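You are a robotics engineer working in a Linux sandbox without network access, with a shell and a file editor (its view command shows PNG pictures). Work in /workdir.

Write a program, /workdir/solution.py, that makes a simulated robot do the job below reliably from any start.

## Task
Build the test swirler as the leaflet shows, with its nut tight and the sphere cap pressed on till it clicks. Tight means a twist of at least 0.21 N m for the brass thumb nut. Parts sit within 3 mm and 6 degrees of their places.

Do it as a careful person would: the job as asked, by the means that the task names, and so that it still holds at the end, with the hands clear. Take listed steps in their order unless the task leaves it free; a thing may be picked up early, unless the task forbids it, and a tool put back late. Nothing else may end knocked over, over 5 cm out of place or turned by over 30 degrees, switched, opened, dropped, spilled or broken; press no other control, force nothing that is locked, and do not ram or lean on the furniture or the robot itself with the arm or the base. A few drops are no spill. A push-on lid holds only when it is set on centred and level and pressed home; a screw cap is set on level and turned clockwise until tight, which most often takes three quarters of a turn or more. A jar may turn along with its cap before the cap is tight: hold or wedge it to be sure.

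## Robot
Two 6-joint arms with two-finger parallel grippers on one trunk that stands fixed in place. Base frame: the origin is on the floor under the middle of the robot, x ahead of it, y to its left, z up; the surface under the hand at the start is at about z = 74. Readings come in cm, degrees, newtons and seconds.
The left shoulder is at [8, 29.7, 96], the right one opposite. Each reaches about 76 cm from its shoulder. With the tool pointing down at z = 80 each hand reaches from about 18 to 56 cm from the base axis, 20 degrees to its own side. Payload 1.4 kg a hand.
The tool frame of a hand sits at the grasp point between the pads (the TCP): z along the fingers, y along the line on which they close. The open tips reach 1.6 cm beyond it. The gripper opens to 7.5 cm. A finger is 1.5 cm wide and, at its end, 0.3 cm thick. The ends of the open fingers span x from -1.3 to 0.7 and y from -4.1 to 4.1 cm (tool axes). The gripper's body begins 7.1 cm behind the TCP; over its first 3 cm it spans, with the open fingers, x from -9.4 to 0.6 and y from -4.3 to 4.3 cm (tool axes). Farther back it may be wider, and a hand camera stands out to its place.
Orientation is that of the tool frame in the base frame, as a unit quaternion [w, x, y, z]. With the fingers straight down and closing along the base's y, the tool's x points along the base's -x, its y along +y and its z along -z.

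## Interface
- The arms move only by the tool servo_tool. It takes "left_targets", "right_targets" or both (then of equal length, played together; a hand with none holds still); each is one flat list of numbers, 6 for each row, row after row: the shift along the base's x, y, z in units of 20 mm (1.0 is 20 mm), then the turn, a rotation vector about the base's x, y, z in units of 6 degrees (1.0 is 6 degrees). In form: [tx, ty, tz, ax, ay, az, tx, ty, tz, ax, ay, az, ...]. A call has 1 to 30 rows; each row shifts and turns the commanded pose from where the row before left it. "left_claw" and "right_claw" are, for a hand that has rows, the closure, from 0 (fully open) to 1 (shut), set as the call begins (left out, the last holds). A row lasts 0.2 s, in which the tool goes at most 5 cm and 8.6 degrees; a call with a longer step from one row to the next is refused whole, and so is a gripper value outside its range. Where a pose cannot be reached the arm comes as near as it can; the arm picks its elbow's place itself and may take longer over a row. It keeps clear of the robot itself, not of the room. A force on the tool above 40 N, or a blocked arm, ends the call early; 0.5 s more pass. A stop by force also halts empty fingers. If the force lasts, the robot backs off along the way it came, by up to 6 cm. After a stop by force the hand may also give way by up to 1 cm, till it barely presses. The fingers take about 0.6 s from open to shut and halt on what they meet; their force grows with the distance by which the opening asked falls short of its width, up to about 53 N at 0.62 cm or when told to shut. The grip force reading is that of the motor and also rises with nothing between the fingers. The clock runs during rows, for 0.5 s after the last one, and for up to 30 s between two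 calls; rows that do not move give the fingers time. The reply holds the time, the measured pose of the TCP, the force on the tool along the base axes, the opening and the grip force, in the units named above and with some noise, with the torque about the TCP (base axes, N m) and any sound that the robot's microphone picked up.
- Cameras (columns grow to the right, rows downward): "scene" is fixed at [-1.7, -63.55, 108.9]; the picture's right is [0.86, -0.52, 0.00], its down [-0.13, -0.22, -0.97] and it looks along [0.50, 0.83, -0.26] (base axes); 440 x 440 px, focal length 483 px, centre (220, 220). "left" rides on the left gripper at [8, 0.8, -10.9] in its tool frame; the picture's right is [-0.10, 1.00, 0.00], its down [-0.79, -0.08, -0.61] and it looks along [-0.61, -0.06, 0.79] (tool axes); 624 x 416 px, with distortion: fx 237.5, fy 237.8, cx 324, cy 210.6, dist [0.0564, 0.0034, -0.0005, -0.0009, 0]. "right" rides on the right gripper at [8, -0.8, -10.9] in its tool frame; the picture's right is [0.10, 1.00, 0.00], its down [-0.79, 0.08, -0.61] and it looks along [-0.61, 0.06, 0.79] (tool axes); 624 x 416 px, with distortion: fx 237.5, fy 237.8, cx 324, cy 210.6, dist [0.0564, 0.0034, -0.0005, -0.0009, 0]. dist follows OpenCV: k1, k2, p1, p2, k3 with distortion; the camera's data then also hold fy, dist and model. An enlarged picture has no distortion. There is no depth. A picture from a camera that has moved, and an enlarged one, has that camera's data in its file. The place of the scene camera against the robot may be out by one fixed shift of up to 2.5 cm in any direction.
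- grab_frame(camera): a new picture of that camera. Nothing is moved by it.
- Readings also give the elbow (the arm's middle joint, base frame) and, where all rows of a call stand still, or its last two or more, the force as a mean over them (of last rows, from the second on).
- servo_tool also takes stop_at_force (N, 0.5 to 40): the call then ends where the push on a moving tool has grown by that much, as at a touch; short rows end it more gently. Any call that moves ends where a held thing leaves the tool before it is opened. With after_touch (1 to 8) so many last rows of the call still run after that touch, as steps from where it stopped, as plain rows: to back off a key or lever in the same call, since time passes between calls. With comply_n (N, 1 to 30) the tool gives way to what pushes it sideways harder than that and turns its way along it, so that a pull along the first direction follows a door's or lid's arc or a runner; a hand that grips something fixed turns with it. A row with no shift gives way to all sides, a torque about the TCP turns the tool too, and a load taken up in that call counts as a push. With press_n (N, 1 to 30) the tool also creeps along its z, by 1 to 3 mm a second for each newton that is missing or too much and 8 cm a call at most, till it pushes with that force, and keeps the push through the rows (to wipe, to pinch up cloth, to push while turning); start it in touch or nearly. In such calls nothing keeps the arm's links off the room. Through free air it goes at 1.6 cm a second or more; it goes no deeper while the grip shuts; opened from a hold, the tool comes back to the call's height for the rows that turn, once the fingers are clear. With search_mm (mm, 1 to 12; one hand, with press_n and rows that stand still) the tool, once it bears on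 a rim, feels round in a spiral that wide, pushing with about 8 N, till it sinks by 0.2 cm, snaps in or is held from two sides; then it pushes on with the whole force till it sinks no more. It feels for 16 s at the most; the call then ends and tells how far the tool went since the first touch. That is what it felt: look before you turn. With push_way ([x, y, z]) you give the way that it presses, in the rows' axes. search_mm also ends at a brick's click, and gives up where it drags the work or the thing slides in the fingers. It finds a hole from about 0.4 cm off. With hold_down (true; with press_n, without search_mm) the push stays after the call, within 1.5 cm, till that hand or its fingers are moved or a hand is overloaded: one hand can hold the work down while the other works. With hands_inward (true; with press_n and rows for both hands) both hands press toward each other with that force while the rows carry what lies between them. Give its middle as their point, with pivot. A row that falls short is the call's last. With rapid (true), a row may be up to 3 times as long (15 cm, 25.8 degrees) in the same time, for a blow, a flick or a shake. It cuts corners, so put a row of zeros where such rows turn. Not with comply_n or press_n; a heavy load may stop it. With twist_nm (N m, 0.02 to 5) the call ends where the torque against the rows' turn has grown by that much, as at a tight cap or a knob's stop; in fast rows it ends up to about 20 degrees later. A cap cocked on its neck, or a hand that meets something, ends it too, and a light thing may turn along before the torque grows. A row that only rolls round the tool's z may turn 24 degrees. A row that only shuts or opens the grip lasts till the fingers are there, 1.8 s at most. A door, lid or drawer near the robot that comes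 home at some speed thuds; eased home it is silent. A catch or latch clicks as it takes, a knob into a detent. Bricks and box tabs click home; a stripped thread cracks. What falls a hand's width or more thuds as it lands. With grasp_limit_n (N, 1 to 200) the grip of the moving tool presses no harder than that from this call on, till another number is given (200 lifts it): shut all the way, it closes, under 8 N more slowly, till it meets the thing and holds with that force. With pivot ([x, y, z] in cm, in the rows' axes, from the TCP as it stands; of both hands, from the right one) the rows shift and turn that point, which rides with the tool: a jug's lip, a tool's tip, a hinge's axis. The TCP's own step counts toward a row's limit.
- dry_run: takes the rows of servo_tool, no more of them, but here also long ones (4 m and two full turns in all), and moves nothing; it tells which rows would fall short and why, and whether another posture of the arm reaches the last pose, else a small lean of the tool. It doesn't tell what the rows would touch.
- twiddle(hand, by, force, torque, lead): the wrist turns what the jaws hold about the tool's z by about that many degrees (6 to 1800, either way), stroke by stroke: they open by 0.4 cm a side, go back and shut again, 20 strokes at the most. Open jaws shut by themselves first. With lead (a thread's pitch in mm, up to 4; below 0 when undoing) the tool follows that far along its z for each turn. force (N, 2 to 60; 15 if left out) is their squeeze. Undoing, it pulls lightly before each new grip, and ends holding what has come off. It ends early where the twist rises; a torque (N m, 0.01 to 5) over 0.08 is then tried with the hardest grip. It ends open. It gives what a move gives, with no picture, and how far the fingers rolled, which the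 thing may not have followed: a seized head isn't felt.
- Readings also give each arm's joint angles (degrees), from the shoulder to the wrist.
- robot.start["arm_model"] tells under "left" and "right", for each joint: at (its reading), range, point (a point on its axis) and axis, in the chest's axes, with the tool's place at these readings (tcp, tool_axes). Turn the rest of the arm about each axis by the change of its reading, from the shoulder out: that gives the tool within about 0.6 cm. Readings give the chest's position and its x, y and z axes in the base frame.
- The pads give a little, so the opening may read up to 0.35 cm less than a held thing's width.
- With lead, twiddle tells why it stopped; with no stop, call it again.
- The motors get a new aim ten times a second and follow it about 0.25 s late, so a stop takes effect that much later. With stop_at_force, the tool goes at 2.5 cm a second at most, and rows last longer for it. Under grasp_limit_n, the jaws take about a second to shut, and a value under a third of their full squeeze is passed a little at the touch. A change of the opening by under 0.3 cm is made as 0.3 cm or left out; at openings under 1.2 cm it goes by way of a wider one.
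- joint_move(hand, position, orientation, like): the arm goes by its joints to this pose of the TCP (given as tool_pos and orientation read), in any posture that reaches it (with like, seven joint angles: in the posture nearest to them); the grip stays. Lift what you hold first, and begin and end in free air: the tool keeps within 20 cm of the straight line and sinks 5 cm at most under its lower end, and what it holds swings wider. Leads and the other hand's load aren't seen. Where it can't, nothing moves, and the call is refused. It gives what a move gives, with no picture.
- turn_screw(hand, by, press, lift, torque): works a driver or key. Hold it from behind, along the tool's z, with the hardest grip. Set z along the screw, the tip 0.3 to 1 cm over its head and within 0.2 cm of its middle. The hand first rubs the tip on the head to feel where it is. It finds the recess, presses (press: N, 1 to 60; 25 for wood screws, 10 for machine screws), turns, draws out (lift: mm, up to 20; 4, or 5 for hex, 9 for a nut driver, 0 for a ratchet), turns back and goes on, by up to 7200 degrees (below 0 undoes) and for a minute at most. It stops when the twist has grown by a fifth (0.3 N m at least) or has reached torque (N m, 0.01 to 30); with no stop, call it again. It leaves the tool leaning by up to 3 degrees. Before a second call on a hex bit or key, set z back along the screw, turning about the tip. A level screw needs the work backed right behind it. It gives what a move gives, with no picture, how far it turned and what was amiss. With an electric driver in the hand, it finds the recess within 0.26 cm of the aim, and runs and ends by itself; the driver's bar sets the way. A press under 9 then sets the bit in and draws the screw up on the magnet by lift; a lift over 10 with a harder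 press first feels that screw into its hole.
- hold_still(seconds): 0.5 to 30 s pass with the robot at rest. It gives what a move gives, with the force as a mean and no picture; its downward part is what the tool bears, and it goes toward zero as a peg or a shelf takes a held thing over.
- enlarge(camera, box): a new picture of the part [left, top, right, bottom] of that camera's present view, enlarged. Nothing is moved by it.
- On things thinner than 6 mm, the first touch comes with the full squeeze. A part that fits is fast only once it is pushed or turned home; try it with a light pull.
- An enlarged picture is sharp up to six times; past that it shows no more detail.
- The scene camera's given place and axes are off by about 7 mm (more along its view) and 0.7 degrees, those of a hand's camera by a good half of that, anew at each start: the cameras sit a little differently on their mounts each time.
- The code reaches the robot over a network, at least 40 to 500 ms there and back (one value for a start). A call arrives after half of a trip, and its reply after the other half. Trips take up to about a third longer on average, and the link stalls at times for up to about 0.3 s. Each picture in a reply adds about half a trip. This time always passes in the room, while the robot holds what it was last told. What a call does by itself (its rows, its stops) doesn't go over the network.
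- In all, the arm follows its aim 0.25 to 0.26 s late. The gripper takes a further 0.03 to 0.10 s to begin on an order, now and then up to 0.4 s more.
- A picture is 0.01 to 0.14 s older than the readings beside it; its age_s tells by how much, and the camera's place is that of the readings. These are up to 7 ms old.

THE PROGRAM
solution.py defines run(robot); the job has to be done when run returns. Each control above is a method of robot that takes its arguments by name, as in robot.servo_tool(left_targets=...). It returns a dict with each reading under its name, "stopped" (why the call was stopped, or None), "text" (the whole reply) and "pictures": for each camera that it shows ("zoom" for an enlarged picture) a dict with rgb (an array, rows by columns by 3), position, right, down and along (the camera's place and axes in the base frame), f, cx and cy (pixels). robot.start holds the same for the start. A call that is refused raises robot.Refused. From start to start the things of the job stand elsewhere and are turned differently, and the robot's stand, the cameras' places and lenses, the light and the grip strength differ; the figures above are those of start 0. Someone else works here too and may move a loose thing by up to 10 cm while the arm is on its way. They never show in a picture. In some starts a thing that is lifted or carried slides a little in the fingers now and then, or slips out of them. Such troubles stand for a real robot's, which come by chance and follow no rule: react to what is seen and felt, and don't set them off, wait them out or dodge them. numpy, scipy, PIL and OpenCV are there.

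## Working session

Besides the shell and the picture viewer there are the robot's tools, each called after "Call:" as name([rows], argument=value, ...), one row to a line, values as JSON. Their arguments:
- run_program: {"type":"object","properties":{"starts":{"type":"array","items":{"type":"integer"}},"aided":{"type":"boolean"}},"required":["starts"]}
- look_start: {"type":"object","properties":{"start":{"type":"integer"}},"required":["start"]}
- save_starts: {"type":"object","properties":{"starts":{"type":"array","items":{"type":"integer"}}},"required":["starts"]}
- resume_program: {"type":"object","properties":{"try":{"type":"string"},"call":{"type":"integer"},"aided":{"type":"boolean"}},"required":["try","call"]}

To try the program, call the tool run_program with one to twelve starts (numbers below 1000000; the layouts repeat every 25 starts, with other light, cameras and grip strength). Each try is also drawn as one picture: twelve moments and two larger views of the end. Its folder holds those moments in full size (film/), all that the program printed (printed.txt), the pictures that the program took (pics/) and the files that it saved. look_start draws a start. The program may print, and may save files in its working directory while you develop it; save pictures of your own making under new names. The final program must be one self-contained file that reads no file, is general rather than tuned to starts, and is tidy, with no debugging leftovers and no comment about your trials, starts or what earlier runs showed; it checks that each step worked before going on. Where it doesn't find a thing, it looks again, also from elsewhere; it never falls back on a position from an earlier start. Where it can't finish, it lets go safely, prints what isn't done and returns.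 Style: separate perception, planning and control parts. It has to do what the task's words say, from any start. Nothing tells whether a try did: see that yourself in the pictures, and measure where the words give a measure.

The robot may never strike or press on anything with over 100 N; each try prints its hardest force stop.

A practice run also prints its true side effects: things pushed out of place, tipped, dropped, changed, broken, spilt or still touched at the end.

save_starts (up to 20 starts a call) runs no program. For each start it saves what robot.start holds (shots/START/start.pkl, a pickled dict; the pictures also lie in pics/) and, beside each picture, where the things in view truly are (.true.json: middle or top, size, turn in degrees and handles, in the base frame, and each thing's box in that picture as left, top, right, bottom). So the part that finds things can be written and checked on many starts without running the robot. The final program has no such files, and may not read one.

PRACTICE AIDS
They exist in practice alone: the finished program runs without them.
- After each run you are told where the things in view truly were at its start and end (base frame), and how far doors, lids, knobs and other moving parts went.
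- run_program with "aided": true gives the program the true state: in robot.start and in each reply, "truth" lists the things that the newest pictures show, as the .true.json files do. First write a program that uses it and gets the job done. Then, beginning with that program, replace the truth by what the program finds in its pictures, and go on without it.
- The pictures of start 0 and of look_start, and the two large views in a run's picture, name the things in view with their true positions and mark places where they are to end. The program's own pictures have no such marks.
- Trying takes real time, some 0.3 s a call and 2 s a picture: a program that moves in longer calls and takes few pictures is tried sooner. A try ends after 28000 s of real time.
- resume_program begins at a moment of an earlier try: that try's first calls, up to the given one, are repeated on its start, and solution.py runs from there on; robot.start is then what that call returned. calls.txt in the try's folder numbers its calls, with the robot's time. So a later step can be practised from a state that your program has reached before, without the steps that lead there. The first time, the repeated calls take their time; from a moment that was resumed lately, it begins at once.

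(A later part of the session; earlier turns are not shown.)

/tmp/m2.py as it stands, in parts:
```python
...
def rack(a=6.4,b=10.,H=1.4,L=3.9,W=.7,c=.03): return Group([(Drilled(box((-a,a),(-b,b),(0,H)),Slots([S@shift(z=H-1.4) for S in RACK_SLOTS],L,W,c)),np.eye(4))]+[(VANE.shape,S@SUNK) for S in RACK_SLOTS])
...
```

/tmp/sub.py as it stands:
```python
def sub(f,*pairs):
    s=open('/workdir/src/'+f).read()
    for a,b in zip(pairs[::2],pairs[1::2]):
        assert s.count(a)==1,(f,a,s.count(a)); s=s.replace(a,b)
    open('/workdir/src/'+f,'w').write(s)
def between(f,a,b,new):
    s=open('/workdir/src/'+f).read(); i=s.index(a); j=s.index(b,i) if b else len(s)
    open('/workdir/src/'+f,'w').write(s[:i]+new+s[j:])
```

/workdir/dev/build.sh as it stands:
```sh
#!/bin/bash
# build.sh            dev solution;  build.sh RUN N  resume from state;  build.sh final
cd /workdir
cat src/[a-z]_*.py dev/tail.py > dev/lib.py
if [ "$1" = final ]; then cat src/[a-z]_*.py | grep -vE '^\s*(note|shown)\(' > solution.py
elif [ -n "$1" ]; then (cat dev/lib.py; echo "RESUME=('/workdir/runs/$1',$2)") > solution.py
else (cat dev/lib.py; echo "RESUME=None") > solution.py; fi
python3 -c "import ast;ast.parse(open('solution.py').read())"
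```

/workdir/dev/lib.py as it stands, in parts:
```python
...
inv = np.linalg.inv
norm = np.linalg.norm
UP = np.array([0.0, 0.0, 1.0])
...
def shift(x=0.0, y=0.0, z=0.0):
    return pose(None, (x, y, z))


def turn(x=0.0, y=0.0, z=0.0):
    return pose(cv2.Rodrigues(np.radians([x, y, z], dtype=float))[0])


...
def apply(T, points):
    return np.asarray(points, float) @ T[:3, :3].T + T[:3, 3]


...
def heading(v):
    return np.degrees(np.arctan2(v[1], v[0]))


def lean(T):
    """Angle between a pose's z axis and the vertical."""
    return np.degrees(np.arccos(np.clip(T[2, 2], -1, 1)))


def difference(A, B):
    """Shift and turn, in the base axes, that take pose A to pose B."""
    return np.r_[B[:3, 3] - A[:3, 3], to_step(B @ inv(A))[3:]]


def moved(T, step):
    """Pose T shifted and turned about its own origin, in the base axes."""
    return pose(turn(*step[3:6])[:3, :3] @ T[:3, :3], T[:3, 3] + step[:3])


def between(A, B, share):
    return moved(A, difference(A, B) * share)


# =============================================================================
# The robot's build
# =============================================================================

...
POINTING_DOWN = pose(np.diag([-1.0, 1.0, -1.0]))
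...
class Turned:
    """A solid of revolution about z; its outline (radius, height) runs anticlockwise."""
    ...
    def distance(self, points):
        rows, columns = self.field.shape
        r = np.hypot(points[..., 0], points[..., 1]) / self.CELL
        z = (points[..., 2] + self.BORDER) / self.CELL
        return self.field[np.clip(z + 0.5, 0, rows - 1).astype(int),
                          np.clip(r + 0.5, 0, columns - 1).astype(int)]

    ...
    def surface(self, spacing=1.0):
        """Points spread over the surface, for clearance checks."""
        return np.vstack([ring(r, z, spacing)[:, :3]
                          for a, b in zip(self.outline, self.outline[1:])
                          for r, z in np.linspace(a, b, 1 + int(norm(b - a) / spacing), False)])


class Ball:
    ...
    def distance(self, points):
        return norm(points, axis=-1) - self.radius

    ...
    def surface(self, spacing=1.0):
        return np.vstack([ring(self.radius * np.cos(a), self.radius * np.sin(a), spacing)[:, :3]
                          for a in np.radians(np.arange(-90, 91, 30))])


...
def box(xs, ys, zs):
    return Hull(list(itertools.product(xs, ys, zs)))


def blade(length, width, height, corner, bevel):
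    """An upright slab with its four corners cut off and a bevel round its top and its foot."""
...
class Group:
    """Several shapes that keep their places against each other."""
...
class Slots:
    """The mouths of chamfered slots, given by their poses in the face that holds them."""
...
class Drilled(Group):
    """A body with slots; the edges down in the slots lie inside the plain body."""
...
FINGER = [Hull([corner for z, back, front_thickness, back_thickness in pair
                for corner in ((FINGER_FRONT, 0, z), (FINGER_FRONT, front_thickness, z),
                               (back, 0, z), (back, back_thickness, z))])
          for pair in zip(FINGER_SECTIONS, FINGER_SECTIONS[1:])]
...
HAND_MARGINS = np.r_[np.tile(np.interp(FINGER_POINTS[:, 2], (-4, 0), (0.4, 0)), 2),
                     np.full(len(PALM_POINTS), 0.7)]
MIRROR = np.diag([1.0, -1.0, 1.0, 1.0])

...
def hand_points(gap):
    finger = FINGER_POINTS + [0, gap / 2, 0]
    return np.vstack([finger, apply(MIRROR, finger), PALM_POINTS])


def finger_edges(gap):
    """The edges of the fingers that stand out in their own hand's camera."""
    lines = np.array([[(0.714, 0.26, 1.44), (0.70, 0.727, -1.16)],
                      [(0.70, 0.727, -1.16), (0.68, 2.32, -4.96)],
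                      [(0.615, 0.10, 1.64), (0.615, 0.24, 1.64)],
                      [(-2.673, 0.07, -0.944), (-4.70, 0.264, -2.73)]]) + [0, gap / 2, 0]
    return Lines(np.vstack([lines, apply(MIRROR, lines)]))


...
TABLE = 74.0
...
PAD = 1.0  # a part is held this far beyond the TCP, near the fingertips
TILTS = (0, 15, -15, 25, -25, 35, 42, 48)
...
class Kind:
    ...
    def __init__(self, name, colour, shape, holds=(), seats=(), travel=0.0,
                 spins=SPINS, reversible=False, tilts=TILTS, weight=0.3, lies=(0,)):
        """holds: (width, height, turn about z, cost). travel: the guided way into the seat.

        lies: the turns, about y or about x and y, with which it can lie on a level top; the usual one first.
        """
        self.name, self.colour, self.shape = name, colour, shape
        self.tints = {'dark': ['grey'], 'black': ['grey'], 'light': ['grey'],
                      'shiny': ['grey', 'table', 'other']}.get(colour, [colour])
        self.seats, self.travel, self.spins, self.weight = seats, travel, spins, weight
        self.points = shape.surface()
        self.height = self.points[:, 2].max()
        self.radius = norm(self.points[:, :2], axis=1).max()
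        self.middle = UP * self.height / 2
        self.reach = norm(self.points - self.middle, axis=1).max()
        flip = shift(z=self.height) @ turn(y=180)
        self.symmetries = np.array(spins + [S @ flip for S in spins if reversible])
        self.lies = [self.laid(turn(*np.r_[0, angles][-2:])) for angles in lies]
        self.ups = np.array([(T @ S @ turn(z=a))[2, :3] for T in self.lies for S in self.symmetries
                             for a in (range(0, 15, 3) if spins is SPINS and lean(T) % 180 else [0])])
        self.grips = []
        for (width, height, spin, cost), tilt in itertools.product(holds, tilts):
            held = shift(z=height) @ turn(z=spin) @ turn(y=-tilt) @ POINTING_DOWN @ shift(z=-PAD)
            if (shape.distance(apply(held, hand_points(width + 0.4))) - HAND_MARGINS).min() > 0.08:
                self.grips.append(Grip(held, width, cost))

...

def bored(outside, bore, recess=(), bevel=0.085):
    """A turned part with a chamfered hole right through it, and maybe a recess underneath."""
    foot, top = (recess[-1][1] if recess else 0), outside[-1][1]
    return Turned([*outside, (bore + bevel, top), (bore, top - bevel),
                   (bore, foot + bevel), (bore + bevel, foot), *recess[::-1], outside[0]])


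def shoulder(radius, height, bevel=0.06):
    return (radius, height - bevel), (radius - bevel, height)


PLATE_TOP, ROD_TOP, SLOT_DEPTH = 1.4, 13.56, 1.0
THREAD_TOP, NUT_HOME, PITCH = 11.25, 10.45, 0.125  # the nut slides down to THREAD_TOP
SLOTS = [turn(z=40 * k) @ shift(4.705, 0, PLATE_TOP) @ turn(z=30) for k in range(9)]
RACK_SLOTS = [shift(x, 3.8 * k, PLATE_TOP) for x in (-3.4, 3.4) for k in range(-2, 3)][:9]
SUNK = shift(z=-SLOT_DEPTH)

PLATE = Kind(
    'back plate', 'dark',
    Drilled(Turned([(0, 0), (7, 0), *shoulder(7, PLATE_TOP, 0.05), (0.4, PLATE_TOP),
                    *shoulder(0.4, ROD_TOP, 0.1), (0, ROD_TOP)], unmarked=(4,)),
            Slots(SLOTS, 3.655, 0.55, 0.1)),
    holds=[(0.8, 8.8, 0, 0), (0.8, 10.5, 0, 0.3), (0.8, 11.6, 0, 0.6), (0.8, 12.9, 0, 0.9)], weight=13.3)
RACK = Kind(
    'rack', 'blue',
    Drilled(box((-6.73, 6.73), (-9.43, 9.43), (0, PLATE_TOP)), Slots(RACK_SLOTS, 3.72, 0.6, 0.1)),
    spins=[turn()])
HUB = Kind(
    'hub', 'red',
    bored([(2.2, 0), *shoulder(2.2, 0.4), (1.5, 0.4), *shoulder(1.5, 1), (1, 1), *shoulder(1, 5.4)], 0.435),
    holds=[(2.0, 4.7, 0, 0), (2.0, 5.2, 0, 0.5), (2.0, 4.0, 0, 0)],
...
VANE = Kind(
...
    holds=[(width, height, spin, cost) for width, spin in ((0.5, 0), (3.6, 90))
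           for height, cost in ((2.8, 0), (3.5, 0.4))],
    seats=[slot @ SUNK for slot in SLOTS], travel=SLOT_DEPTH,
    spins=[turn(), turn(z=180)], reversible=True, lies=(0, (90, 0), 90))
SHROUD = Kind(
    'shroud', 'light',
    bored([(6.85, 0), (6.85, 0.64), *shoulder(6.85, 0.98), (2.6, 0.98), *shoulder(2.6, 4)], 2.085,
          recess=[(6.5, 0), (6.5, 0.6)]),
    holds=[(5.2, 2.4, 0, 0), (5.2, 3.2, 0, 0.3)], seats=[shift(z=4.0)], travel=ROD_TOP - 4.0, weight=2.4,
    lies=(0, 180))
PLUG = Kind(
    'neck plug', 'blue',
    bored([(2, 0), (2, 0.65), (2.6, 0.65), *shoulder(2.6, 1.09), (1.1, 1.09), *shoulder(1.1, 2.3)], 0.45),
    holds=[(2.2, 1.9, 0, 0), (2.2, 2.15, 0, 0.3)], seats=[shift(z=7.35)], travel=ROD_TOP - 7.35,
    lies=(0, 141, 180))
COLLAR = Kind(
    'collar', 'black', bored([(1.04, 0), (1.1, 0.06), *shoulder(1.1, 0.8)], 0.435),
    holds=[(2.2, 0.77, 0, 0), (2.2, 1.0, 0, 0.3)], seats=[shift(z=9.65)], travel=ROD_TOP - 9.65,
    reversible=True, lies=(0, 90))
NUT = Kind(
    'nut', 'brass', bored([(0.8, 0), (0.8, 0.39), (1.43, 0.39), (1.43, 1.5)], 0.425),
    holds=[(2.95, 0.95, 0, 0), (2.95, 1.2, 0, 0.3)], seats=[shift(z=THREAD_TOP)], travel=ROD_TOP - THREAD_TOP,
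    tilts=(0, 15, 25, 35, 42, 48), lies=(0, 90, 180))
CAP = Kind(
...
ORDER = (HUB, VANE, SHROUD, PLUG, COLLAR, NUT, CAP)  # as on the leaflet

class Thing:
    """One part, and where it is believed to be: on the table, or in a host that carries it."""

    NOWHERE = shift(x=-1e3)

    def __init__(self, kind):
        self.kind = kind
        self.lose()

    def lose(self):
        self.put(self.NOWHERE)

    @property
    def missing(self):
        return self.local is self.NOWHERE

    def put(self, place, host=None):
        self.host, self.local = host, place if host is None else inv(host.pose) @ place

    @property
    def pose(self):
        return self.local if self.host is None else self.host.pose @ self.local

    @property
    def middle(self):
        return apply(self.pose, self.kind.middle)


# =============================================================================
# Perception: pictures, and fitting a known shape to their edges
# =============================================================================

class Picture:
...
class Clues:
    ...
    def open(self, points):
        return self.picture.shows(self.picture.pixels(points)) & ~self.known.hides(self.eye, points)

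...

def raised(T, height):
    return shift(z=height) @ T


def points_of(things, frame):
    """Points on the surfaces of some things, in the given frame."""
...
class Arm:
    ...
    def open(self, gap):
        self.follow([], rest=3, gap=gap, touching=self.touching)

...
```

```bash
cd /workdir; cp -r src bak/src_025; python3 - <<'E'
exec(open('/tmp/sub.py').read())
sub('a_geom.py','''def between(A, B, share):
    return moved(A, difference(A, B) * share)
''','''def between(A, B, share):
    return moved(A, difference(A, B) * share)


def raised(T, height):
    return shift(z=height) @ T
''')
sub('k_plan.py','''def raised(T, height):
    return shift(z=height) @ T


''','')
sub('d_hand.py',"MIRROR = np.diag","FINGERTIP_POINTS = FINGER[0].surface(0.2)\nMIRROR = np.diag",
'''def finger_edges(gap):''','''def lowest_point(tools, points):
    """For each tool pose, the height of the lowest of some points that go with it."""
    return (tools[..., 2, :3] @ points.T).min(-1) + tools[..., 2, 3]


def finger_edges(gap):''')
between('e_kit.py',"TILTS = ","def bored",'''TILTS = (0, 15, -15, 25, -25, 35, -35, 42, 48, 55)
SPINS = [turn(z=a) for a in range(0, 360, 15)]

Hold = namedtuple('Hold', 'width height cost across', defaults=[0, (0, 1, 0)])  # a place for the pads
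Grip = namedtuple('Grip', 'pose width cost')  # pose: the tool's, in the part's frame


class Kind:
    """What all parts of one sort share. A part's frame lies in the middle of its foot."""

    TINTS = {'dark': ['grey'], 'black': ['grey'], 'light': ['grey'], 'shiny': ['grey', 'table', 'other']}

    def __init__(self, name, colour, shape, holds=(), seats=(), travel=0.0, spins=SPINS,
                 reversible=False, tilts=TILTS, weight=0.3, lies=(0,), steady=1):
        """travel: the guided way into the seat.

        lies: the turns, about y or about x and y, with which it can lie on a level top;
        the first few of them are steady enough to be set down in.
        """
        self.name, self.colour, self.tints = name, colour, self.TINTS.get(colour, [colour])
        self.shape, self.points, self.weight = shape, shape.surface(), weight
        self.seats, self.travel, self.turned = seats, travel, spins is SPINS
        self.height = self.points[:, 2].max()
        self.radius = norm(self.points[:, :2], axis=1).max()
        self.middle = UP * self.height / 2
        self.reach = norm(self.points - self.middle, axis=1).max()
        flip = shift(z=self.height) @ turn(y=180)
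        self.symmetries = np.array(spins + [S @ flip for S in spins if reversible])
        self.lies = [self.laid(turn(*np.r_[0, angles][-2:])) for angles in lies]
        self.rests = self.lies[:steady]
        self.guises = [(i, S @ turn(z=a)) for i, lie in enumerate(self.lies) for S in self.symmetries
                       for a in (range(0, 15, 3) if self.turned and not self.round(lie) else [0])]
        self.ups = np.array([(self.lies[i] @ S)[2, :3] for i, S in self.guises])
        self.grips = [list(self._grips(lie, holds, tilts)) for lie in self.lies]

    def _grips(self, lie, holds, tilts):
        """The grips from above on a part that lies so, with the fingertips just clear of the table."""
        for hold, side, tilt in itertools.product(holds, (0, 180)[:1 + (lean(lie) % 180 > 1)], tilts):
            across = lie[:3, :3] @ hold.across
            tool = (shift(*apply(lie, UP * hold.height)) @ turn(z=heading(across) - 90 + side)
                    @ turn(y=-tilt) @ POINTING_DOWN @ shift(z=-PAD))
            lift = max(0.12 - lowest_point(tool, FINGERTIP_POINTS), 0)
            held = inv(lie) @ raised(tool, lift)
            clear = self.shape.distance(apply(held, hand_points(hold.width + 0.4))) - HAND_MARGINS
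            pads = self.shape.distance(apply(held @ shift(y=hold.width / 2), FINGERTIP_POINTS))
            if abs(across[2]) < 0.1 and clear.min() > 0.08 and pads.min() > -0.05:
                yield Grip(held, hold.width, hold.cost + lift)

    def round(self, lie):
        """Whether it looks the same from all sides as it lies so."""
        return self.turned and abs(lie[2, 2]) > 0.999

    def laid(self, T):
        """The pose turned like T with the part's middle over the origin and its lowest point at that height."""
        return shift(*-apply(T, self.middle)[:2], -lowest_point(T, self.shape.surface(0.3))) @ T

    def off_balance(self, poses):
        """Degrees from each pose to the nearest one in which the part can lie."""
        return np.degrees(np.arccos((poses[..., 2, :3] @ self.ups.T).max(-1).clip(-1, 1)))

    def nearest_lie(self, T):
        """The number of the lie that a pose is nearest to, and the like pose that is turned as that lie is."""
        i, S = self.guises[np.argmax(self.ups @ T[2, :3])]
        return i, T @ inv(S)

    def grips_at(self, T):
        return self.grips[self.nearest_lie(T)[0]] if self.off_balance(T) < 12 else sum(self.grips, [])

    def settled(self, T):
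        """A measured pose, made exact if the part lies on the table or on the plate or the rack."""
        i, T = self.nearest_lie(T)
        if self.off_balance(T) > 5:
            return T
        x, y, z = apply(T, self.middle) - apply(self.lies[i], self.middle)
        z = min((TABLE, TABLE + PLATE_TOP, z), key=lambda level: 0.6 if level == z else abs(level - z))
        return shift(x, y, z) @ turn(z=heading((T @ inv(self.lies[i]))[:3, 0])) @ self.lies[i]

    def apart(self, A, B):
        """How far the part's surface in one pose is at the most from that in another."""
        return abs(self.shape.distance(apply(inv(A) @ B, self.points))).max()


''')
between('e_kit.py',"PLATE = Kind(","ORDER = ",'''PLATE = Kind(
    'back plate', 'dark',
    Drilled(Turned([(0, 0), (7, 0), *shoulder(7, PLATE_TOP, 0.05), (0.4, PLATE_TOP),
                    *shoulder(0.4, ROD_TOP, 0.1), (0, ROD_TOP)], unmarked=(4,)),
            Slots(SLOTS, 3.655, 0.55, 0.1)),
    holds=[Hold(0.8, 8.8), Hold(0.8, 10.5, 0.3), Hold(0.8, 11.6, 0.6), Hold(0.8, 12.9, 0.9)], weight=13.3)
RACK = Kind(
    'rack', 'blue',
    Drilled(box((-6.73, 6.73), (-9.43, 9.43), (0, PLATE_TOP)), Slots(RACK_SLOTS, 3.72, 0.6, 0.1)),
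    spins=[turn()])
HUB = Kind(
    'hub', 'red',
    bored([(2.2, 0), *shoulder(2.2, 0.4), (1.5, 0.4), *shoulder(1.5, 1), (1, 1), *shoulder(1, 5.4)], 0.435),
    holds=[Hold(2.0, 4.7), Hold(2.0, 5.2, 0.5), Hold(2.0, 4.0), Hold(4.4, 0.2, 2)],
    seats=[shift(z=PLATE_TOP)], travel=ROD_TOP - PLATE_TOP, lies=(0, 103.6, 180))
VANE = Kind(
    'vane', 'shiny', blade(3.58, 0.5, 4.17, 0.135, 0.09),
    holds=[Hold(0.5, 2.8), Hold(0.5, 3.5, 0.4), Hold(3.6, 2.8, 0, (1, 0, 0)), Hold(3.6, 3.5, 0.4, (1, 0, 0)),
           Hold(4.2, 2.1, 0.3, (0, 0, 1))],
    seats=[slot @ SUNK for slot in SLOTS], travel=SLOT_DEPTH,
    spins=[turn(), turn(z=180)], reversible=True, lies=((90, 0), 0, 90))
SHROUD = Kind(
    'shroud', 'light',
    bored([(6.85, 0), (6.85, 0.64), *shoulder(6.85, 0.98), (2.6, 0.98), *shoulder(2.6, 4)], 2.085,
          recess=[(6.5, 0), (6.5, 0.6)]),
    holds=[Hold(5.2, 2.4), Hold(5.2, 3.2, 0.3)],
    seats=[shift(z=4.0)], travel=ROD_TOP - 4.0, weight=2.4, lies=(0, 180))
PLUG = Kind(
    'neck plug', 'blue',
    bored([(2, 0), (2, 0.65), (2.6, 0.65), *shoulder(2.6, 1.09), (1.1, 1.09), *shoulder(1.1, 2.3)], 0.45),
    holds=[Hold(2.2, 1.9), Hold(2.2, 2.15, 0.3), Hold(5.2, 0.87, 1.5)],
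    seats=[shift(z=7.35)], travel=ROD_TOP - 7.35, lies=(0, 141, 180))
COLLAR = Kind(
    'collar', 'black', bored([(1.04, 0), (1.1, 0.06), *shoulder(1.1, 0.8)], 0.435),
    holds=[Hold(2.2, 0.77), Hold(2.2, 1.0, 0.3)],
    seats=[shift(z=9.65)], travel=ROD_TOP - 9.65, reversible=True, lies=(0, 90))
NUT = Kind(
    'nut', 'brass', bored([(0.8, 0), (0.8, 0.39), (1.43, 0.39), (1.43, 1.5)], 0.425),
    holds=[Hold(2.95, 0.95), Hold(2.95, 1.2, 0.3)],
    seats=[shift(z=THREAD_TOP)], travel=ROD_TOP - THREAD_TOP, lies=(0, 90, 180))
CAP = Kind(
    'sphere cap', 'light',
    Group([(Turned([(0.505, 0), (0.84, 0), (0.9, 0.06), (0.9, 0.9), *shoulder(0.9, 1.18), (0, 1.18),
                    (0, 0.9), (0.42, 0.9), (0.42, 0.085)]), np.eye(4)), (Ball(1.0), shift(z=2.2))]),
    holds=[Hold(1.8, 0.65), Hold(2.0, 2.2, 0.4)],
    seats=[shift(z=ROD_TOP - 0.9)], travel=0.9, lies=(87.4, 0), steady=2)

''')
sub('e_kit.py',"""                 reversible=False, tilts=TILTS, weight""","""                 reversible=False, weight""","self._grips(lie, holds, tilts))","self._grips(lie, holds))","def _grips(self, lie, holds, tilts)","def _grips(self, lie, holds)","> 1)], tilts):","> 1)], TILTS):")
between('e_kit.py',"class Thing:",None,'''class Thing:
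    """One part, and where it is believed to be: lying loose, or in a host that carries it."""

    NOWHERE = shift(x=-1e3)

    def __init__(self, kind):
        self.kind, self.host, self.local = kind, None, self.NOWHERE
        self.last_host = self.last_pose = None

    def lose(self):
        """Takes it out of the world, and remembers where it was last."""
        if not self.missing:
            self.last_host, self.last_pose = self.host, self.pose
        self.put(self.NOWHERE)

    @property
    def missing(self):
        return self.local is self.NOWHERE

    def put(self, place, host=None):
        self.host, self.local = host, place if host is None else inv(host.pose) @ place

    @property
    def pose(self):
        return self.local if self.host is None else self.host.pose @ self.local

    @property
    def middle(self):
        return apply(self.pose, self.kind.middle)


''')
E
dev/build.sh; python3 - <<'E'
import time; t=time.time()
exec(open('/workdir/dev/lib.py').read()); print(time.time()-t)
for k in (PLATE,*ORDER):
    print(k.name,[len(g) for g in k.grips])
    for lie,gs in zip(k.lies,k.grips):
        print('   lie %.0f z%.2f'%(lean(lie),lie[2,3]),' '.join('%.1f/%.0f%s'%(g.width,lean(g.pose@POINTING_DOWN)*-np.sign(g.pose[2,0]+1e-9),'+%.1f'%g.cost if g.cost>.05 else '') for g in gs)[:420] if k in (CAP,VANE,NUT) else '')
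E
```

```text
1.0579359531402588
back plate [30]
   lie 0 z0.00 
hub [40, 61, 12]
   lie 0 z0.00 
   lie 104 z2.23 
   lie 180 z5.40 
vane [60, 40, 48]
   lie 90 z0.25 3.6/90+0.5 3.6/105+0.7 3.6/75+0.6 3.6/115+0.7 3.6/65+0.7 3.6/125+0.8 3.6/55+0.7 3.6/132+0.8 3.6/138+0.8 3.6/145+0.8 3.6/-90+0.5 3.6/-75+0.7 3.6/-105+0.6 3.6/-65+0.7 3.6/-115+0.7 3.6/-55+0.8 3.6/-125+0.7 3.6/-48+0.8 3.6/-42+0.8 3.6/-35+0.8 3.6/90+0.9 3.6/105+1.1 3.6/75+1.0 3.6/115+1.1 3.6/65+1.1 3.6/125+1.2 3.6/55+1.1 3.6/132+1.2 3.6/138+1.2 3.6/145+1.2 3.6/-90+0.9 3.6/-75+1.1 3.6/-105+1.0 3.6/-65+1.1 3.6/-115+1.1 3.6
   lie 0 z0.00 0.5/-0 0.5/15 0.5/-15 0.5/25 0.5/-25 0.5/35 0.5/-35 0.5/42 0.5/48 0.5/55 0.5/-0+0.4 0.5/15+0.4 0.5/-15+0.4 0.5/25+0.4 0.5/-25+0.4 0.5/35+0.4 0.5/-35+0.4 0.5/42+0.4 0.5/48+0.4 0.5/55+0.4 3.6/-0 3.6/15 3.6/-15 3.6/25 3.6/-25 3.6/35 3.6/-35 3.6/42 3.6/48 3.6/55 3.6/-0+0.4 3.6/15+0.4 3.6/-15+0.4 3.6/25+0.4 3.6/-25+0.4 3.6/35+0.4 3.6/-35+0.4 3.6/42+0.4 3.6/48+0.4 3.6/55+0.4
   lie 90 z1.79 0.5/90 0.5/105 0.5/75 0.5/115 0.5/65 0.5/55 0.5/-90 0.5/-75 0.5/-105 0.5/-65 0.5/-55 0.5/-48 0.5/-42 0.5/-35 0.5/90+0.4 0.5/105+0.4 0.5/75+0.4 0.5/115+0.4 0.5/65+0.4 0.5/55+0.4 0.5/-90+0.4 0.5/-75+0.4 0.5/-105+0.4 0.5/-65+0.4 0.5/-55+0.4 0.5/-48+0.4 0.5/-42+0.4 0.5/-35+0.4 4.2/-90+0.3 4.2/-90+0.3 4.2/-90+0.3 4.2/-90+0.3 4.2/-90+0.3 4.2/-90+0.3 4.2/-90+0.3 4.2/-90+0.3 4.2/-90+0.3 4.2/-90+0.3 4.2/-90+0.3 4.2/-90+0.3 4.
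shroud [20, 0]
   lie 0 z0.00 
   lie 180 z4.00 
neck plug [21, 20, 10]
   lie 0 z0.00 
   lie 141 z2.45 
   lie 180 z2.30 
collar [20, 40]
   lie 0 z0.00 
   lie 90 z1.10 
nut [20, 40, 20]
   lie 0 z0.00 3.0/-0 3.0/15 3.0/-15 3.0/25 3.0/-25 3.0/35+0.1 3.0/-35 3.0/42+0.1 3.0/48+0.1 3.0/55+0.1 3.0/-0+0.3 3.0/15+0.3 3.0/-15+0.3 3.0/25+0.3 3.0/-25+0.3 3.0/35+0.3 3.0/-35+0.3 3.0/42+0.3 3.0/48+0.3 3.0/55+0.3
   lie 90 z1.43 3.0/90 3.0/105 3.0/75 3.0/115 3.0/65 3.0/125 3.0/55 3.0/132 3.0/138 3.0/145 3.0/-90 3.0/-75 3.0/-105 3.0/-65 3.0/-115 3.0/-55 3.0/-125 3.0/-48 3.0/-42 3.0/-35 3.0/90+0.3 3.0/105+0.3 3.0/75+0.3 3.0/115+0.3 3.0/65+0.3 3.0/125+0.3 3.0/55+0.3 3.0/132+0.3 3.0/138+0.3 3.0/145+0.3 3.0/-90+0.3 3.0/-75+0.3 3.0/-105+0.3 3.0/-65+0.3 3.0/-115+0.3 3.0/-55+0.3 3.0/-125+0.3 3.0/-48+0.3 3.0/-42+0.3 3.0/-35+0.3
   lie 180 z1.50 3.0/-180+0.2 3.0/-165+0.4 3.0/165+0.3 3.0/-155+0.4 3.0/155+0.4 3.0/-145+0.5 3.0/145+0.4 3.0/-138+0.5 3.0/-132+0.5 3.0/-125+0.5 3.0/-180+0.7 3.0/-165+0.9 3.0/165+0.9 3.0/-155+1.0 3.0/155+0.9 3.0/-145+1.0 3.0/145+0.9 3.0/-138+1.0 3.0/-132+1.1 3.0/-125+1.0
sphere cap [37, 10]
   lie 87 z0.90 1.8/87 1.8/102 1.8/112 1.8/122+0.1 1.8/129+0.1 1.8/135+0.1 1.8/142+0.1 1.8/-87 1.8/-72 1.8/-102 1.8/-62 1.8/-112 1.8/-52+0.1 1.8/-122 1.8/-45+0.1 1.8/-39+0.1 1.8/-32+0.1 2.0/87+0.4 2.0/102+0.4 2.0/72+0.4 2.0/112+0.4 2.0/62+0.4 2.0/122+0.4 2.0/52+0.4 2.0/129+0.5 2.0/135+0.5 2.0/142+0.5 2.0/-87+0.4 2.0/-72+0.4 2.0/-102+0.4 2.0/-62+0.4 2.0/-112+0.4 2.0/-52+0.4 2.0/-122+0.4 2.0/-45+0.5 2.0/-39+0.5 2.0/-32+0.5
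   lie 0 z0.00 2.0/-0+0.4 2.0/15+0.4 2.0/-15+0.4 2.0/25+0.4 2.0/-25+0.4 2.0/35+0.4 2.0/-35+0.4 2.0/42+0.4 2.0/48+0.4 2.0/55+0.4
```

```bash
cd /workdir; wc -l src/*; cat src/a_geom.py src/c_shapes.py src/d_hand.py
```

```text
    92 src/a_geom.py
   105 src/b_kin.py
   212 src/c_shapes.py
    50 src/d_hand.py
   187 src/e_kit.py
   221 src/f_fit.py
    94 src/g_calib.py
   181 src/h_survey.py
   138 src/i_eyes.py
   151 src/i_search.py
   324 src/k_plan.py
   159 src/l_strategy.py
   116 src/m_control.py
   244 src/n_job.py
   101 src/o_scout.py
    98 src/p_job.py
  2473 total
"""Builds the test swirler with two arms and their hand cameras.

Lengths are in cm and angles in degrees. A pose is a 4 x 4 matrix; a step is a
6-vector, a shift followed by a rotation vector.

Parts of this file: geometry, the robot's build, the kit's shapes, perception,
planning, control, and the job itself.
"""
import itertools
from collections import namedtuple
from contextlib import contextmanager, suppress
from functools import cached_property, partial

import cv2
import numpy as np
from scipy.ndimage import (binary_opening, distance_transform_edt, gaussian_filter1d, label,
                           minimum_filter1d)
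from scipy.spatial import ConvexHull, cKDTree
from scipy.spatial.transform import Rotation

# =============================================================================
# Geometry
# =============================================================================

inv = np.linalg.inv
norm = np.linalg.norm
UP = np.array([0.0, 0.0, 1.0])


def pose(rotation=None, place=(0, 0, 0)):
    T = np.eye(4)
    T[:3, 3] = place
    if rotation is not None:
        T[:3, :3] = rotation
    return T


def shift(x=0.0, y=0.0, z=0.0):
    return pose(None, (x, y, z))


def turn(x=0.0, y=0.0, z=0.0):
    return pose(cv2.Rodrigues(np.radians([x, y, z], dtype=float))[0])


def from_step(step):
    return shift(*step[:3]) @ turn(*step[3:6])


def to_step(T):
    return np.r_[T[:3, 3], Rotation.from_matrix(T[:3, :3]).as_rotvec(degrees=True)]


def apply(T, points):
    return np.asarray(points, float) @ T[:3, :3].T + T[:3, 3]


def unit(v):
    return v / (norm(v, axis=-1, keepdims=True) + 1e-12)


def wrap(angle, period=360.0):
    return (angle + period / 2) % period - period / 2


def heading(v):
    return np.degrees(np.arctan2(v[1], v[0]))


def lean(T):
    """Angle between a pose's z axis and the vertical."""
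    return np.degrees(np.arccos(np.clip(T[2, 2], -1, 1)))


def difference(A, B):
    """Shift and turn, in the base axes, that take pose A to pose B."""
    return np.r_[B[:3, 3] - A[:3, 3], to_step(B @ inv(A))[3:]]


def moved(T, step):
    """Pose T shifted and turned about its own origin, in the base axes."""
    return pose(turn(*step[3:6])[:3, :3] @ T[:3, :3], T[:3, 3] + step[:3])


def between(A, B, share):
    return moved(A, difference(A, B) * share)


def raised(T, height):
    return shift(z=height) @ T


# =============================================================================
# Shapes: each tells its visible edges, what it hides, and how far points are from it
# =============================================================================

def segment(a, b, spacing):
    """Sample points along a straight edge, each with its direction."""
    a, b = np.asarray(a, float), np.asarray(b, float)
    count = max(1, int(norm(b - a) / spacing))
    share = (np.arange(count)[:, None] + 0.5) / count
    return np.hstack([a + share * (b - a), np.tile(unit(b - a), (count, 1))])


def ring(radius, height, spacing):
    a = np.linspace(0, 2 * np.pi, max(12, int(2 * np.pi * radius / spacing)), endpoint=False)
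    c, s = np.cos(a), np.sin(a)
    return np.stack([radius * c, radius * s, height + 0 * a, -s, c, 0 * a], 1)


def placed(T, samples):
    return np.hstack([apply(T, samples[:, :3]), samples[:, 3:] @ T[:3, :3].T])


class Turned:
    """A solid of revolution about z; its outline (radius, height) runs anticlockwise."""

    CELL, BORDER = 0.02, 3.0
    ALONG_RAY = np.r_[np.geomspace(0.06, 1, 10), np.arange(1.25, 18, 0.25)]

    def __init__(self, outline, unmarked=()):
        self.outline = np.array(outline, float)
        self.rims = [p for i, p in enumerate(self.outline) if p[0] > 0 and i not in unmarked]
        self.radius, self.height = self.outline.max(0)
        size = np.array([self.radius + self.BORDER, self.height + 2 * self.BORDER]) / self.CELL
        solid = np.zeros(size[::-1].astype(int), np.uint8)
        corners = (self.outline + [0, self.BORDER]) / self.CELL
        cv2.fillPoly(solid, [np.round(corners).astype(np.int32)], 1)
        self.field = self.CELL * (cv2.distanceTransform(1 - solid, cv2.DIST_L2, 5)
                                  - cv2.distanceTransform(solid, cv2.DIST_L2, 5))

    def distance(self, points):
        rows, columns = self.field.shape
        r = np.hypot(points[..., 0], points[..., 1]) / self.CELL
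        z = (points[..., 2] + self.BORDER) / self.CELL
        return self.field[np.clip(z + 0.5, 0, rows - 1).astype(int),
                          np.clip(r + 0.5, 0, columns - 1).astype(int)]

    def hides(self, eye, points):
        reach = np.minimum(self.ALONG_RAY, norm(eye - points, axis=1)[:, None])
        rays = points[:, None] + reach[..., None] * unit(eye - points)[:, None]
        return (self.distance(rays) < -1.5 * self.CELL).any(1)

    def edges(self, eye, spacing):
        found = [ring(r, z, spacing) for r, z in self.rims]
        away, towards = np.hypot(eye[0], eye[1]), np.arctan2(eye[1], eye[0])
        for (r0, z0), (r1, z1) in zip(self.outline, self.outline[1:]):
            if z1 - z0 < 0.25:
                continue
            cosine = (r0 + (r1 - r0) * (eye[2] - z0) / (z1 - z0)) / max(away, 1e-6)
            if abs(cosine) < 1:
                for a in towards + np.arccos(cosine) * np.array([-1, 1]):
                    c, s = np.cos(a), np.sin(a)
                    found.append(segment([r0 * c, r0 * s, z0], [r1 * c, r1 * s, z1], spacing))
        found = np.vstack(found)
        return found[~self.hides(eye, found[:, :3])]

    def surface(self, spacing=1.0):
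        """Points spread over the surface, for clearance checks."""
        return np.vstack([ring(r, z, spacing)[:, :3]
                          for a, b in zip(self.outline, self.outline[1:])
                          for r, z in np.linspace(a, b, 1 + int(norm(b - a) / spacing), False)])


class Ball:
    def __init__(self, radius):
        self.radius = radius

    def distance(self, points):
        return norm(points, axis=-1) - self.radius

    def hides(self, eye, points):
        rays = unit(eye - points)
        nearest = np.maximum(-(points * rays).sum(1), 0)[:, None] * rays + points
        return self.distance(nearest) < -0.02

    def edges(self, eye, spacing):
        sine = self.radius / norm(eye)
        facing = turn(z=heading(eye)) @ turn(y=np.degrees(np.arccos(unit(eye)[2])))
        return placed(facing, ring(self.radius * np.sqrt(1 - sine ** 2), self.radius * sine, spacing))

    def surface(self, spacing=1.0):
        return np.vstack([ring(self.radius * np.cos(a), self.radius * np.sin(a), spacing)[:, :3]
                          for a in np.radians(np.arange(-90, 91, 30))])


class Hull:
    """The convex hull of some corners."""

    def __init__(self, corners):
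        self.corners = np.array(corners, float)
        hull = ConvexHull(self.corners)
        self.planes, self.triangles = hull.equations, hull.simplices
        self.creases = [(sorted(set(hull.simplices[i]) & set(hull.simplices[j])), [i, j])
                        for i, others in enumerate(hull.neighbors) for j in others
                        if i < j and self.planes[i, :3] @ self.planes[j, :3] < 0.99]
        self.faces = np.unique(self.planes.round(5), axis=0)

    def distance(self, points):
        return (points @ self.faces[:, :3].T + self.faces[:, 3]).max(-1)

    def hides(self, eye, points):
        start = points @ self.faces[:, :3].T + self.faces[:, 3] + 0.02
        rate = (eye - points) @ self.faces[:, :3].T + 1e-9
        enter = np.where(rate < 0, -start / rate, 0).max(1)
        leave = np.where(rate > 0, -start / rate, 1).min(1)
        return np.maximum(enter, 0) < np.minimum(leave, 1)

    def edges(self, eye, spacing):
        facing = self.planes[:, :3] @ eye + self.planes[:, 3] > 0
        return np.vstack([segment(*self.corners[ends], spacing) for ends, faces in self.creases
                          if facing[faces].any() and norm(np.subtract(*self.corners[ends])) > 0.15])

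    def surface(self, spacing=1.0):
        points = []
        for a, b, c in self.corners[self.triangles]:
            n = int(np.ceil(max(norm(b - a), norm(c - a), norm(c - b)) / spacing))
            points += [a + (i * (b - a) + j * (c - a)) / n
                       for i in range(n + 1) for j in range(n + 1 - i)]
        points = np.vstack([self.corners, points])
        return points[np.unique(np.round(points / spacing), axis=0, return_index=True)[1]]


def box(xs, ys, zs):
    return Hull(list(itertools.product(xs, ys, zs)))


def blade(length, width, height, corner, bevel):
    """An upright slab with its four corners cut off and a bevel round its top and its foot."""
    plan = [(length / 2, width / 2 - corner), (length / 2 - corner, width / 2)]
    inset = [(x - bevel * a, y - bevel * b) for (x, y), (a, b) in zip(plan, ((1, 0.414), (0.414, 1)))]
    return Hull([(x * i, y * j, z) for i, j in itertools.product((-1, 1), repeat=2)
                 for z, outline in ((0, inset), (bevel, plan), (height - bevel, plan), (height, inset))
                 for x, y in outline])


class Group:
    """Several shapes that keep their places against each other."""

    def __init__(self, members):
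        self.members = [(shape, T, inv(T)) for shape, T in members]

    def distance(self, points):
        return np.min([s.distance(apply(back, points)) for s, _, back in self.members], 0)

    def hides(self, eye, points):
        hidden = np.zeros(len(points), bool)
        for shape, _, back in self.members:
            hidden |= shape.hides(apply(back, eye), apply(back, points))
        return hidden

    def edges(self, eye, spacing):
        found = np.vstack([placed(T, s.edges(apply(back, eye), spacing))
                           for s, T, back in self.members])
        return found[~self.hides(eye, found[:, :3])]

    def surface(self, spacing=1.0):
        return np.vstack([apply(T, s.surface(spacing)) for s, T, _ in self.members])


class Slots:
    """The mouths of chamfered slots, given by their poses in the face that holds them."""

    def __init__(self, poses, length, width, bevel):
        self.poses, self.half, self.bevel = poses, np.array([length, width]) / 2, bevel

    def edges(self, eye, spacing):
        found = []
        for T in self.poses:
            seen_from = apply(inv(T), eye)
            for axis, sign in itertools.product((0, 1), (-1, 1)):
                out, along = np.eye(3)[axis] * sign, np.eye(3)[1 - axis] * self.half[1 - axis]
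                lips = [out * (self.half[axis] + self.bevel)]
                if self.bevel and (seen_from - lips[0]) @ (UP - out) > 0:
                    lips.append(out * self.half[axis] - UP * self.bevel)
                found += [placed(T, segment(p - along, p + along, spacing)) for p in lips]
        return np.vstack(found)


class Drilled(Group):
    """A body with slots; the edges down in the slots lie inside the plain body."""

    def __init__(self, body, slots):
        super().__init__([(body, np.eye(4))])
        self.body, self.slots = body, slots

    def hides(self, eye, points):
        return self.body.hides(eye, points + unit(eye - points) * 0.3)

    def edges(self, eye, spacing):
        mouths = self.slots.edges(eye, spacing)
        return np.vstack([self.body.edges(eye, spacing), mouths[~self.hides(eye, mouths[:, :3])]])


class Lines:
    """Straight edges, given as pairs of ends, that are always in view."""

    def __init__(self, lines):
        self.lines = lines

    def edges(self, eye, spacing):
        return np.vstack([segment(a, b, spacing) for a, b in self.lines])


# =============================================================================
# The hand's shape, in the tool frame
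# =============================================================================

FULL_GAP = 7.5
FINGER_SECTIONS = (  # height z, back edge x, thickness at the front and at the back
    (1.62, -0.56, 0.25, 0.25), (-1.1, -2.8, 0.73, 0.5), (-2.8, -4.75, 1.40, 0.9),
    (-4.25, -6.6, 2.00, 1.6), (-5.05, -9.5, 2.40, 2.4), (-6.5, -9.5, 2.40, 2.4))
FINGER_FRONT = 0.7
FINGER = [Hull([corner for z, back, front_thickness, back_thickness in pair
                for corner in ((FINGER_FRONT, 0, z), (FINGER_FRONT, front_thickness, z),
                               (back, 0, z), (back, back_thickness, z))])
          for pair in zip(FINGER_SECTIONS, FINGER_SECTIONS[1:])]
PALM = box((-9.4, 0.6), (-4.4, 4.4), (-10.1, -6.4))
WRIST_AND_CAMERA = (box((-8.0, -0.8), (-3.6, 3.6), (-20.0, -10.1)),
                    box((-1.0, 7.6), (-1.5, 1.5), (-13.6, -11.8)),
                    box((7.6, 10.6), (-2.4, 2.4), (-13.6, -10.5)))
FINGER_POINTS = np.vstack([FINGER[0].surface(0.5)] + [part.surface() for part in FINGER[1:]])
PALM_POINTS = np.vstack([part.surface(1.3) for part in (PALM, *WRIST_AND_CAMERA)])
HAND_MARGINS = np.r_[np.tile(np.interp(FINGER_POINTS[:, 2], (-4, 0), (0.4, 0)), 2),
                     np.full(len(PALM_POINTS), 0.7)]
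FINGERTIP_POINTS = FINGER[0].surface(0.2)
MIRROR = np.diag([1.0, -1.0, 1.0, 1.0])


def hand_shape(gap):
    """The parts of the hand that stand in its own camera's view."""
    fingers = [(part, side @ shift(y=gap / 2)) for part in FINGER for side in (np.eye(4), MIRROR)]
    return Group(fingers + [(PALM, np.eye(4))])


def hand_points(gap):
    finger = FINGER_POINTS + [0, gap / 2, 0]
    return np.vstack([finger, apply(MIRROR, finger), PALM_POINTS])


def lowest_point(tools, points):
    """For each tool pose, the height of the lowest of some points that go with it."""
    return (tools[..., 2, :3] @ points.T).min(-1) + tools[..., 2, 3]


def finger_edges(gap):
    """The edges of the fingers that stand out in their own hand's camera."""
    lines = np.array([[(0.714, 0.26, 1.44), (0.70, 0.727, -1.16)],
                      [(0.70, 0.727, -1.16), (0.68, 2.32, -4.96)],
                      [(0.615, 0.10, 1.64), (0.615, 0.24, 1.64)],
                      [(-2.673, 0.07, -0.944), (-4.70, 0.264, -2.73)]]) + [0, gap / 2, 0]
    return Lines(np.vstack([lines, apply(MIRROR, lines)]))
```

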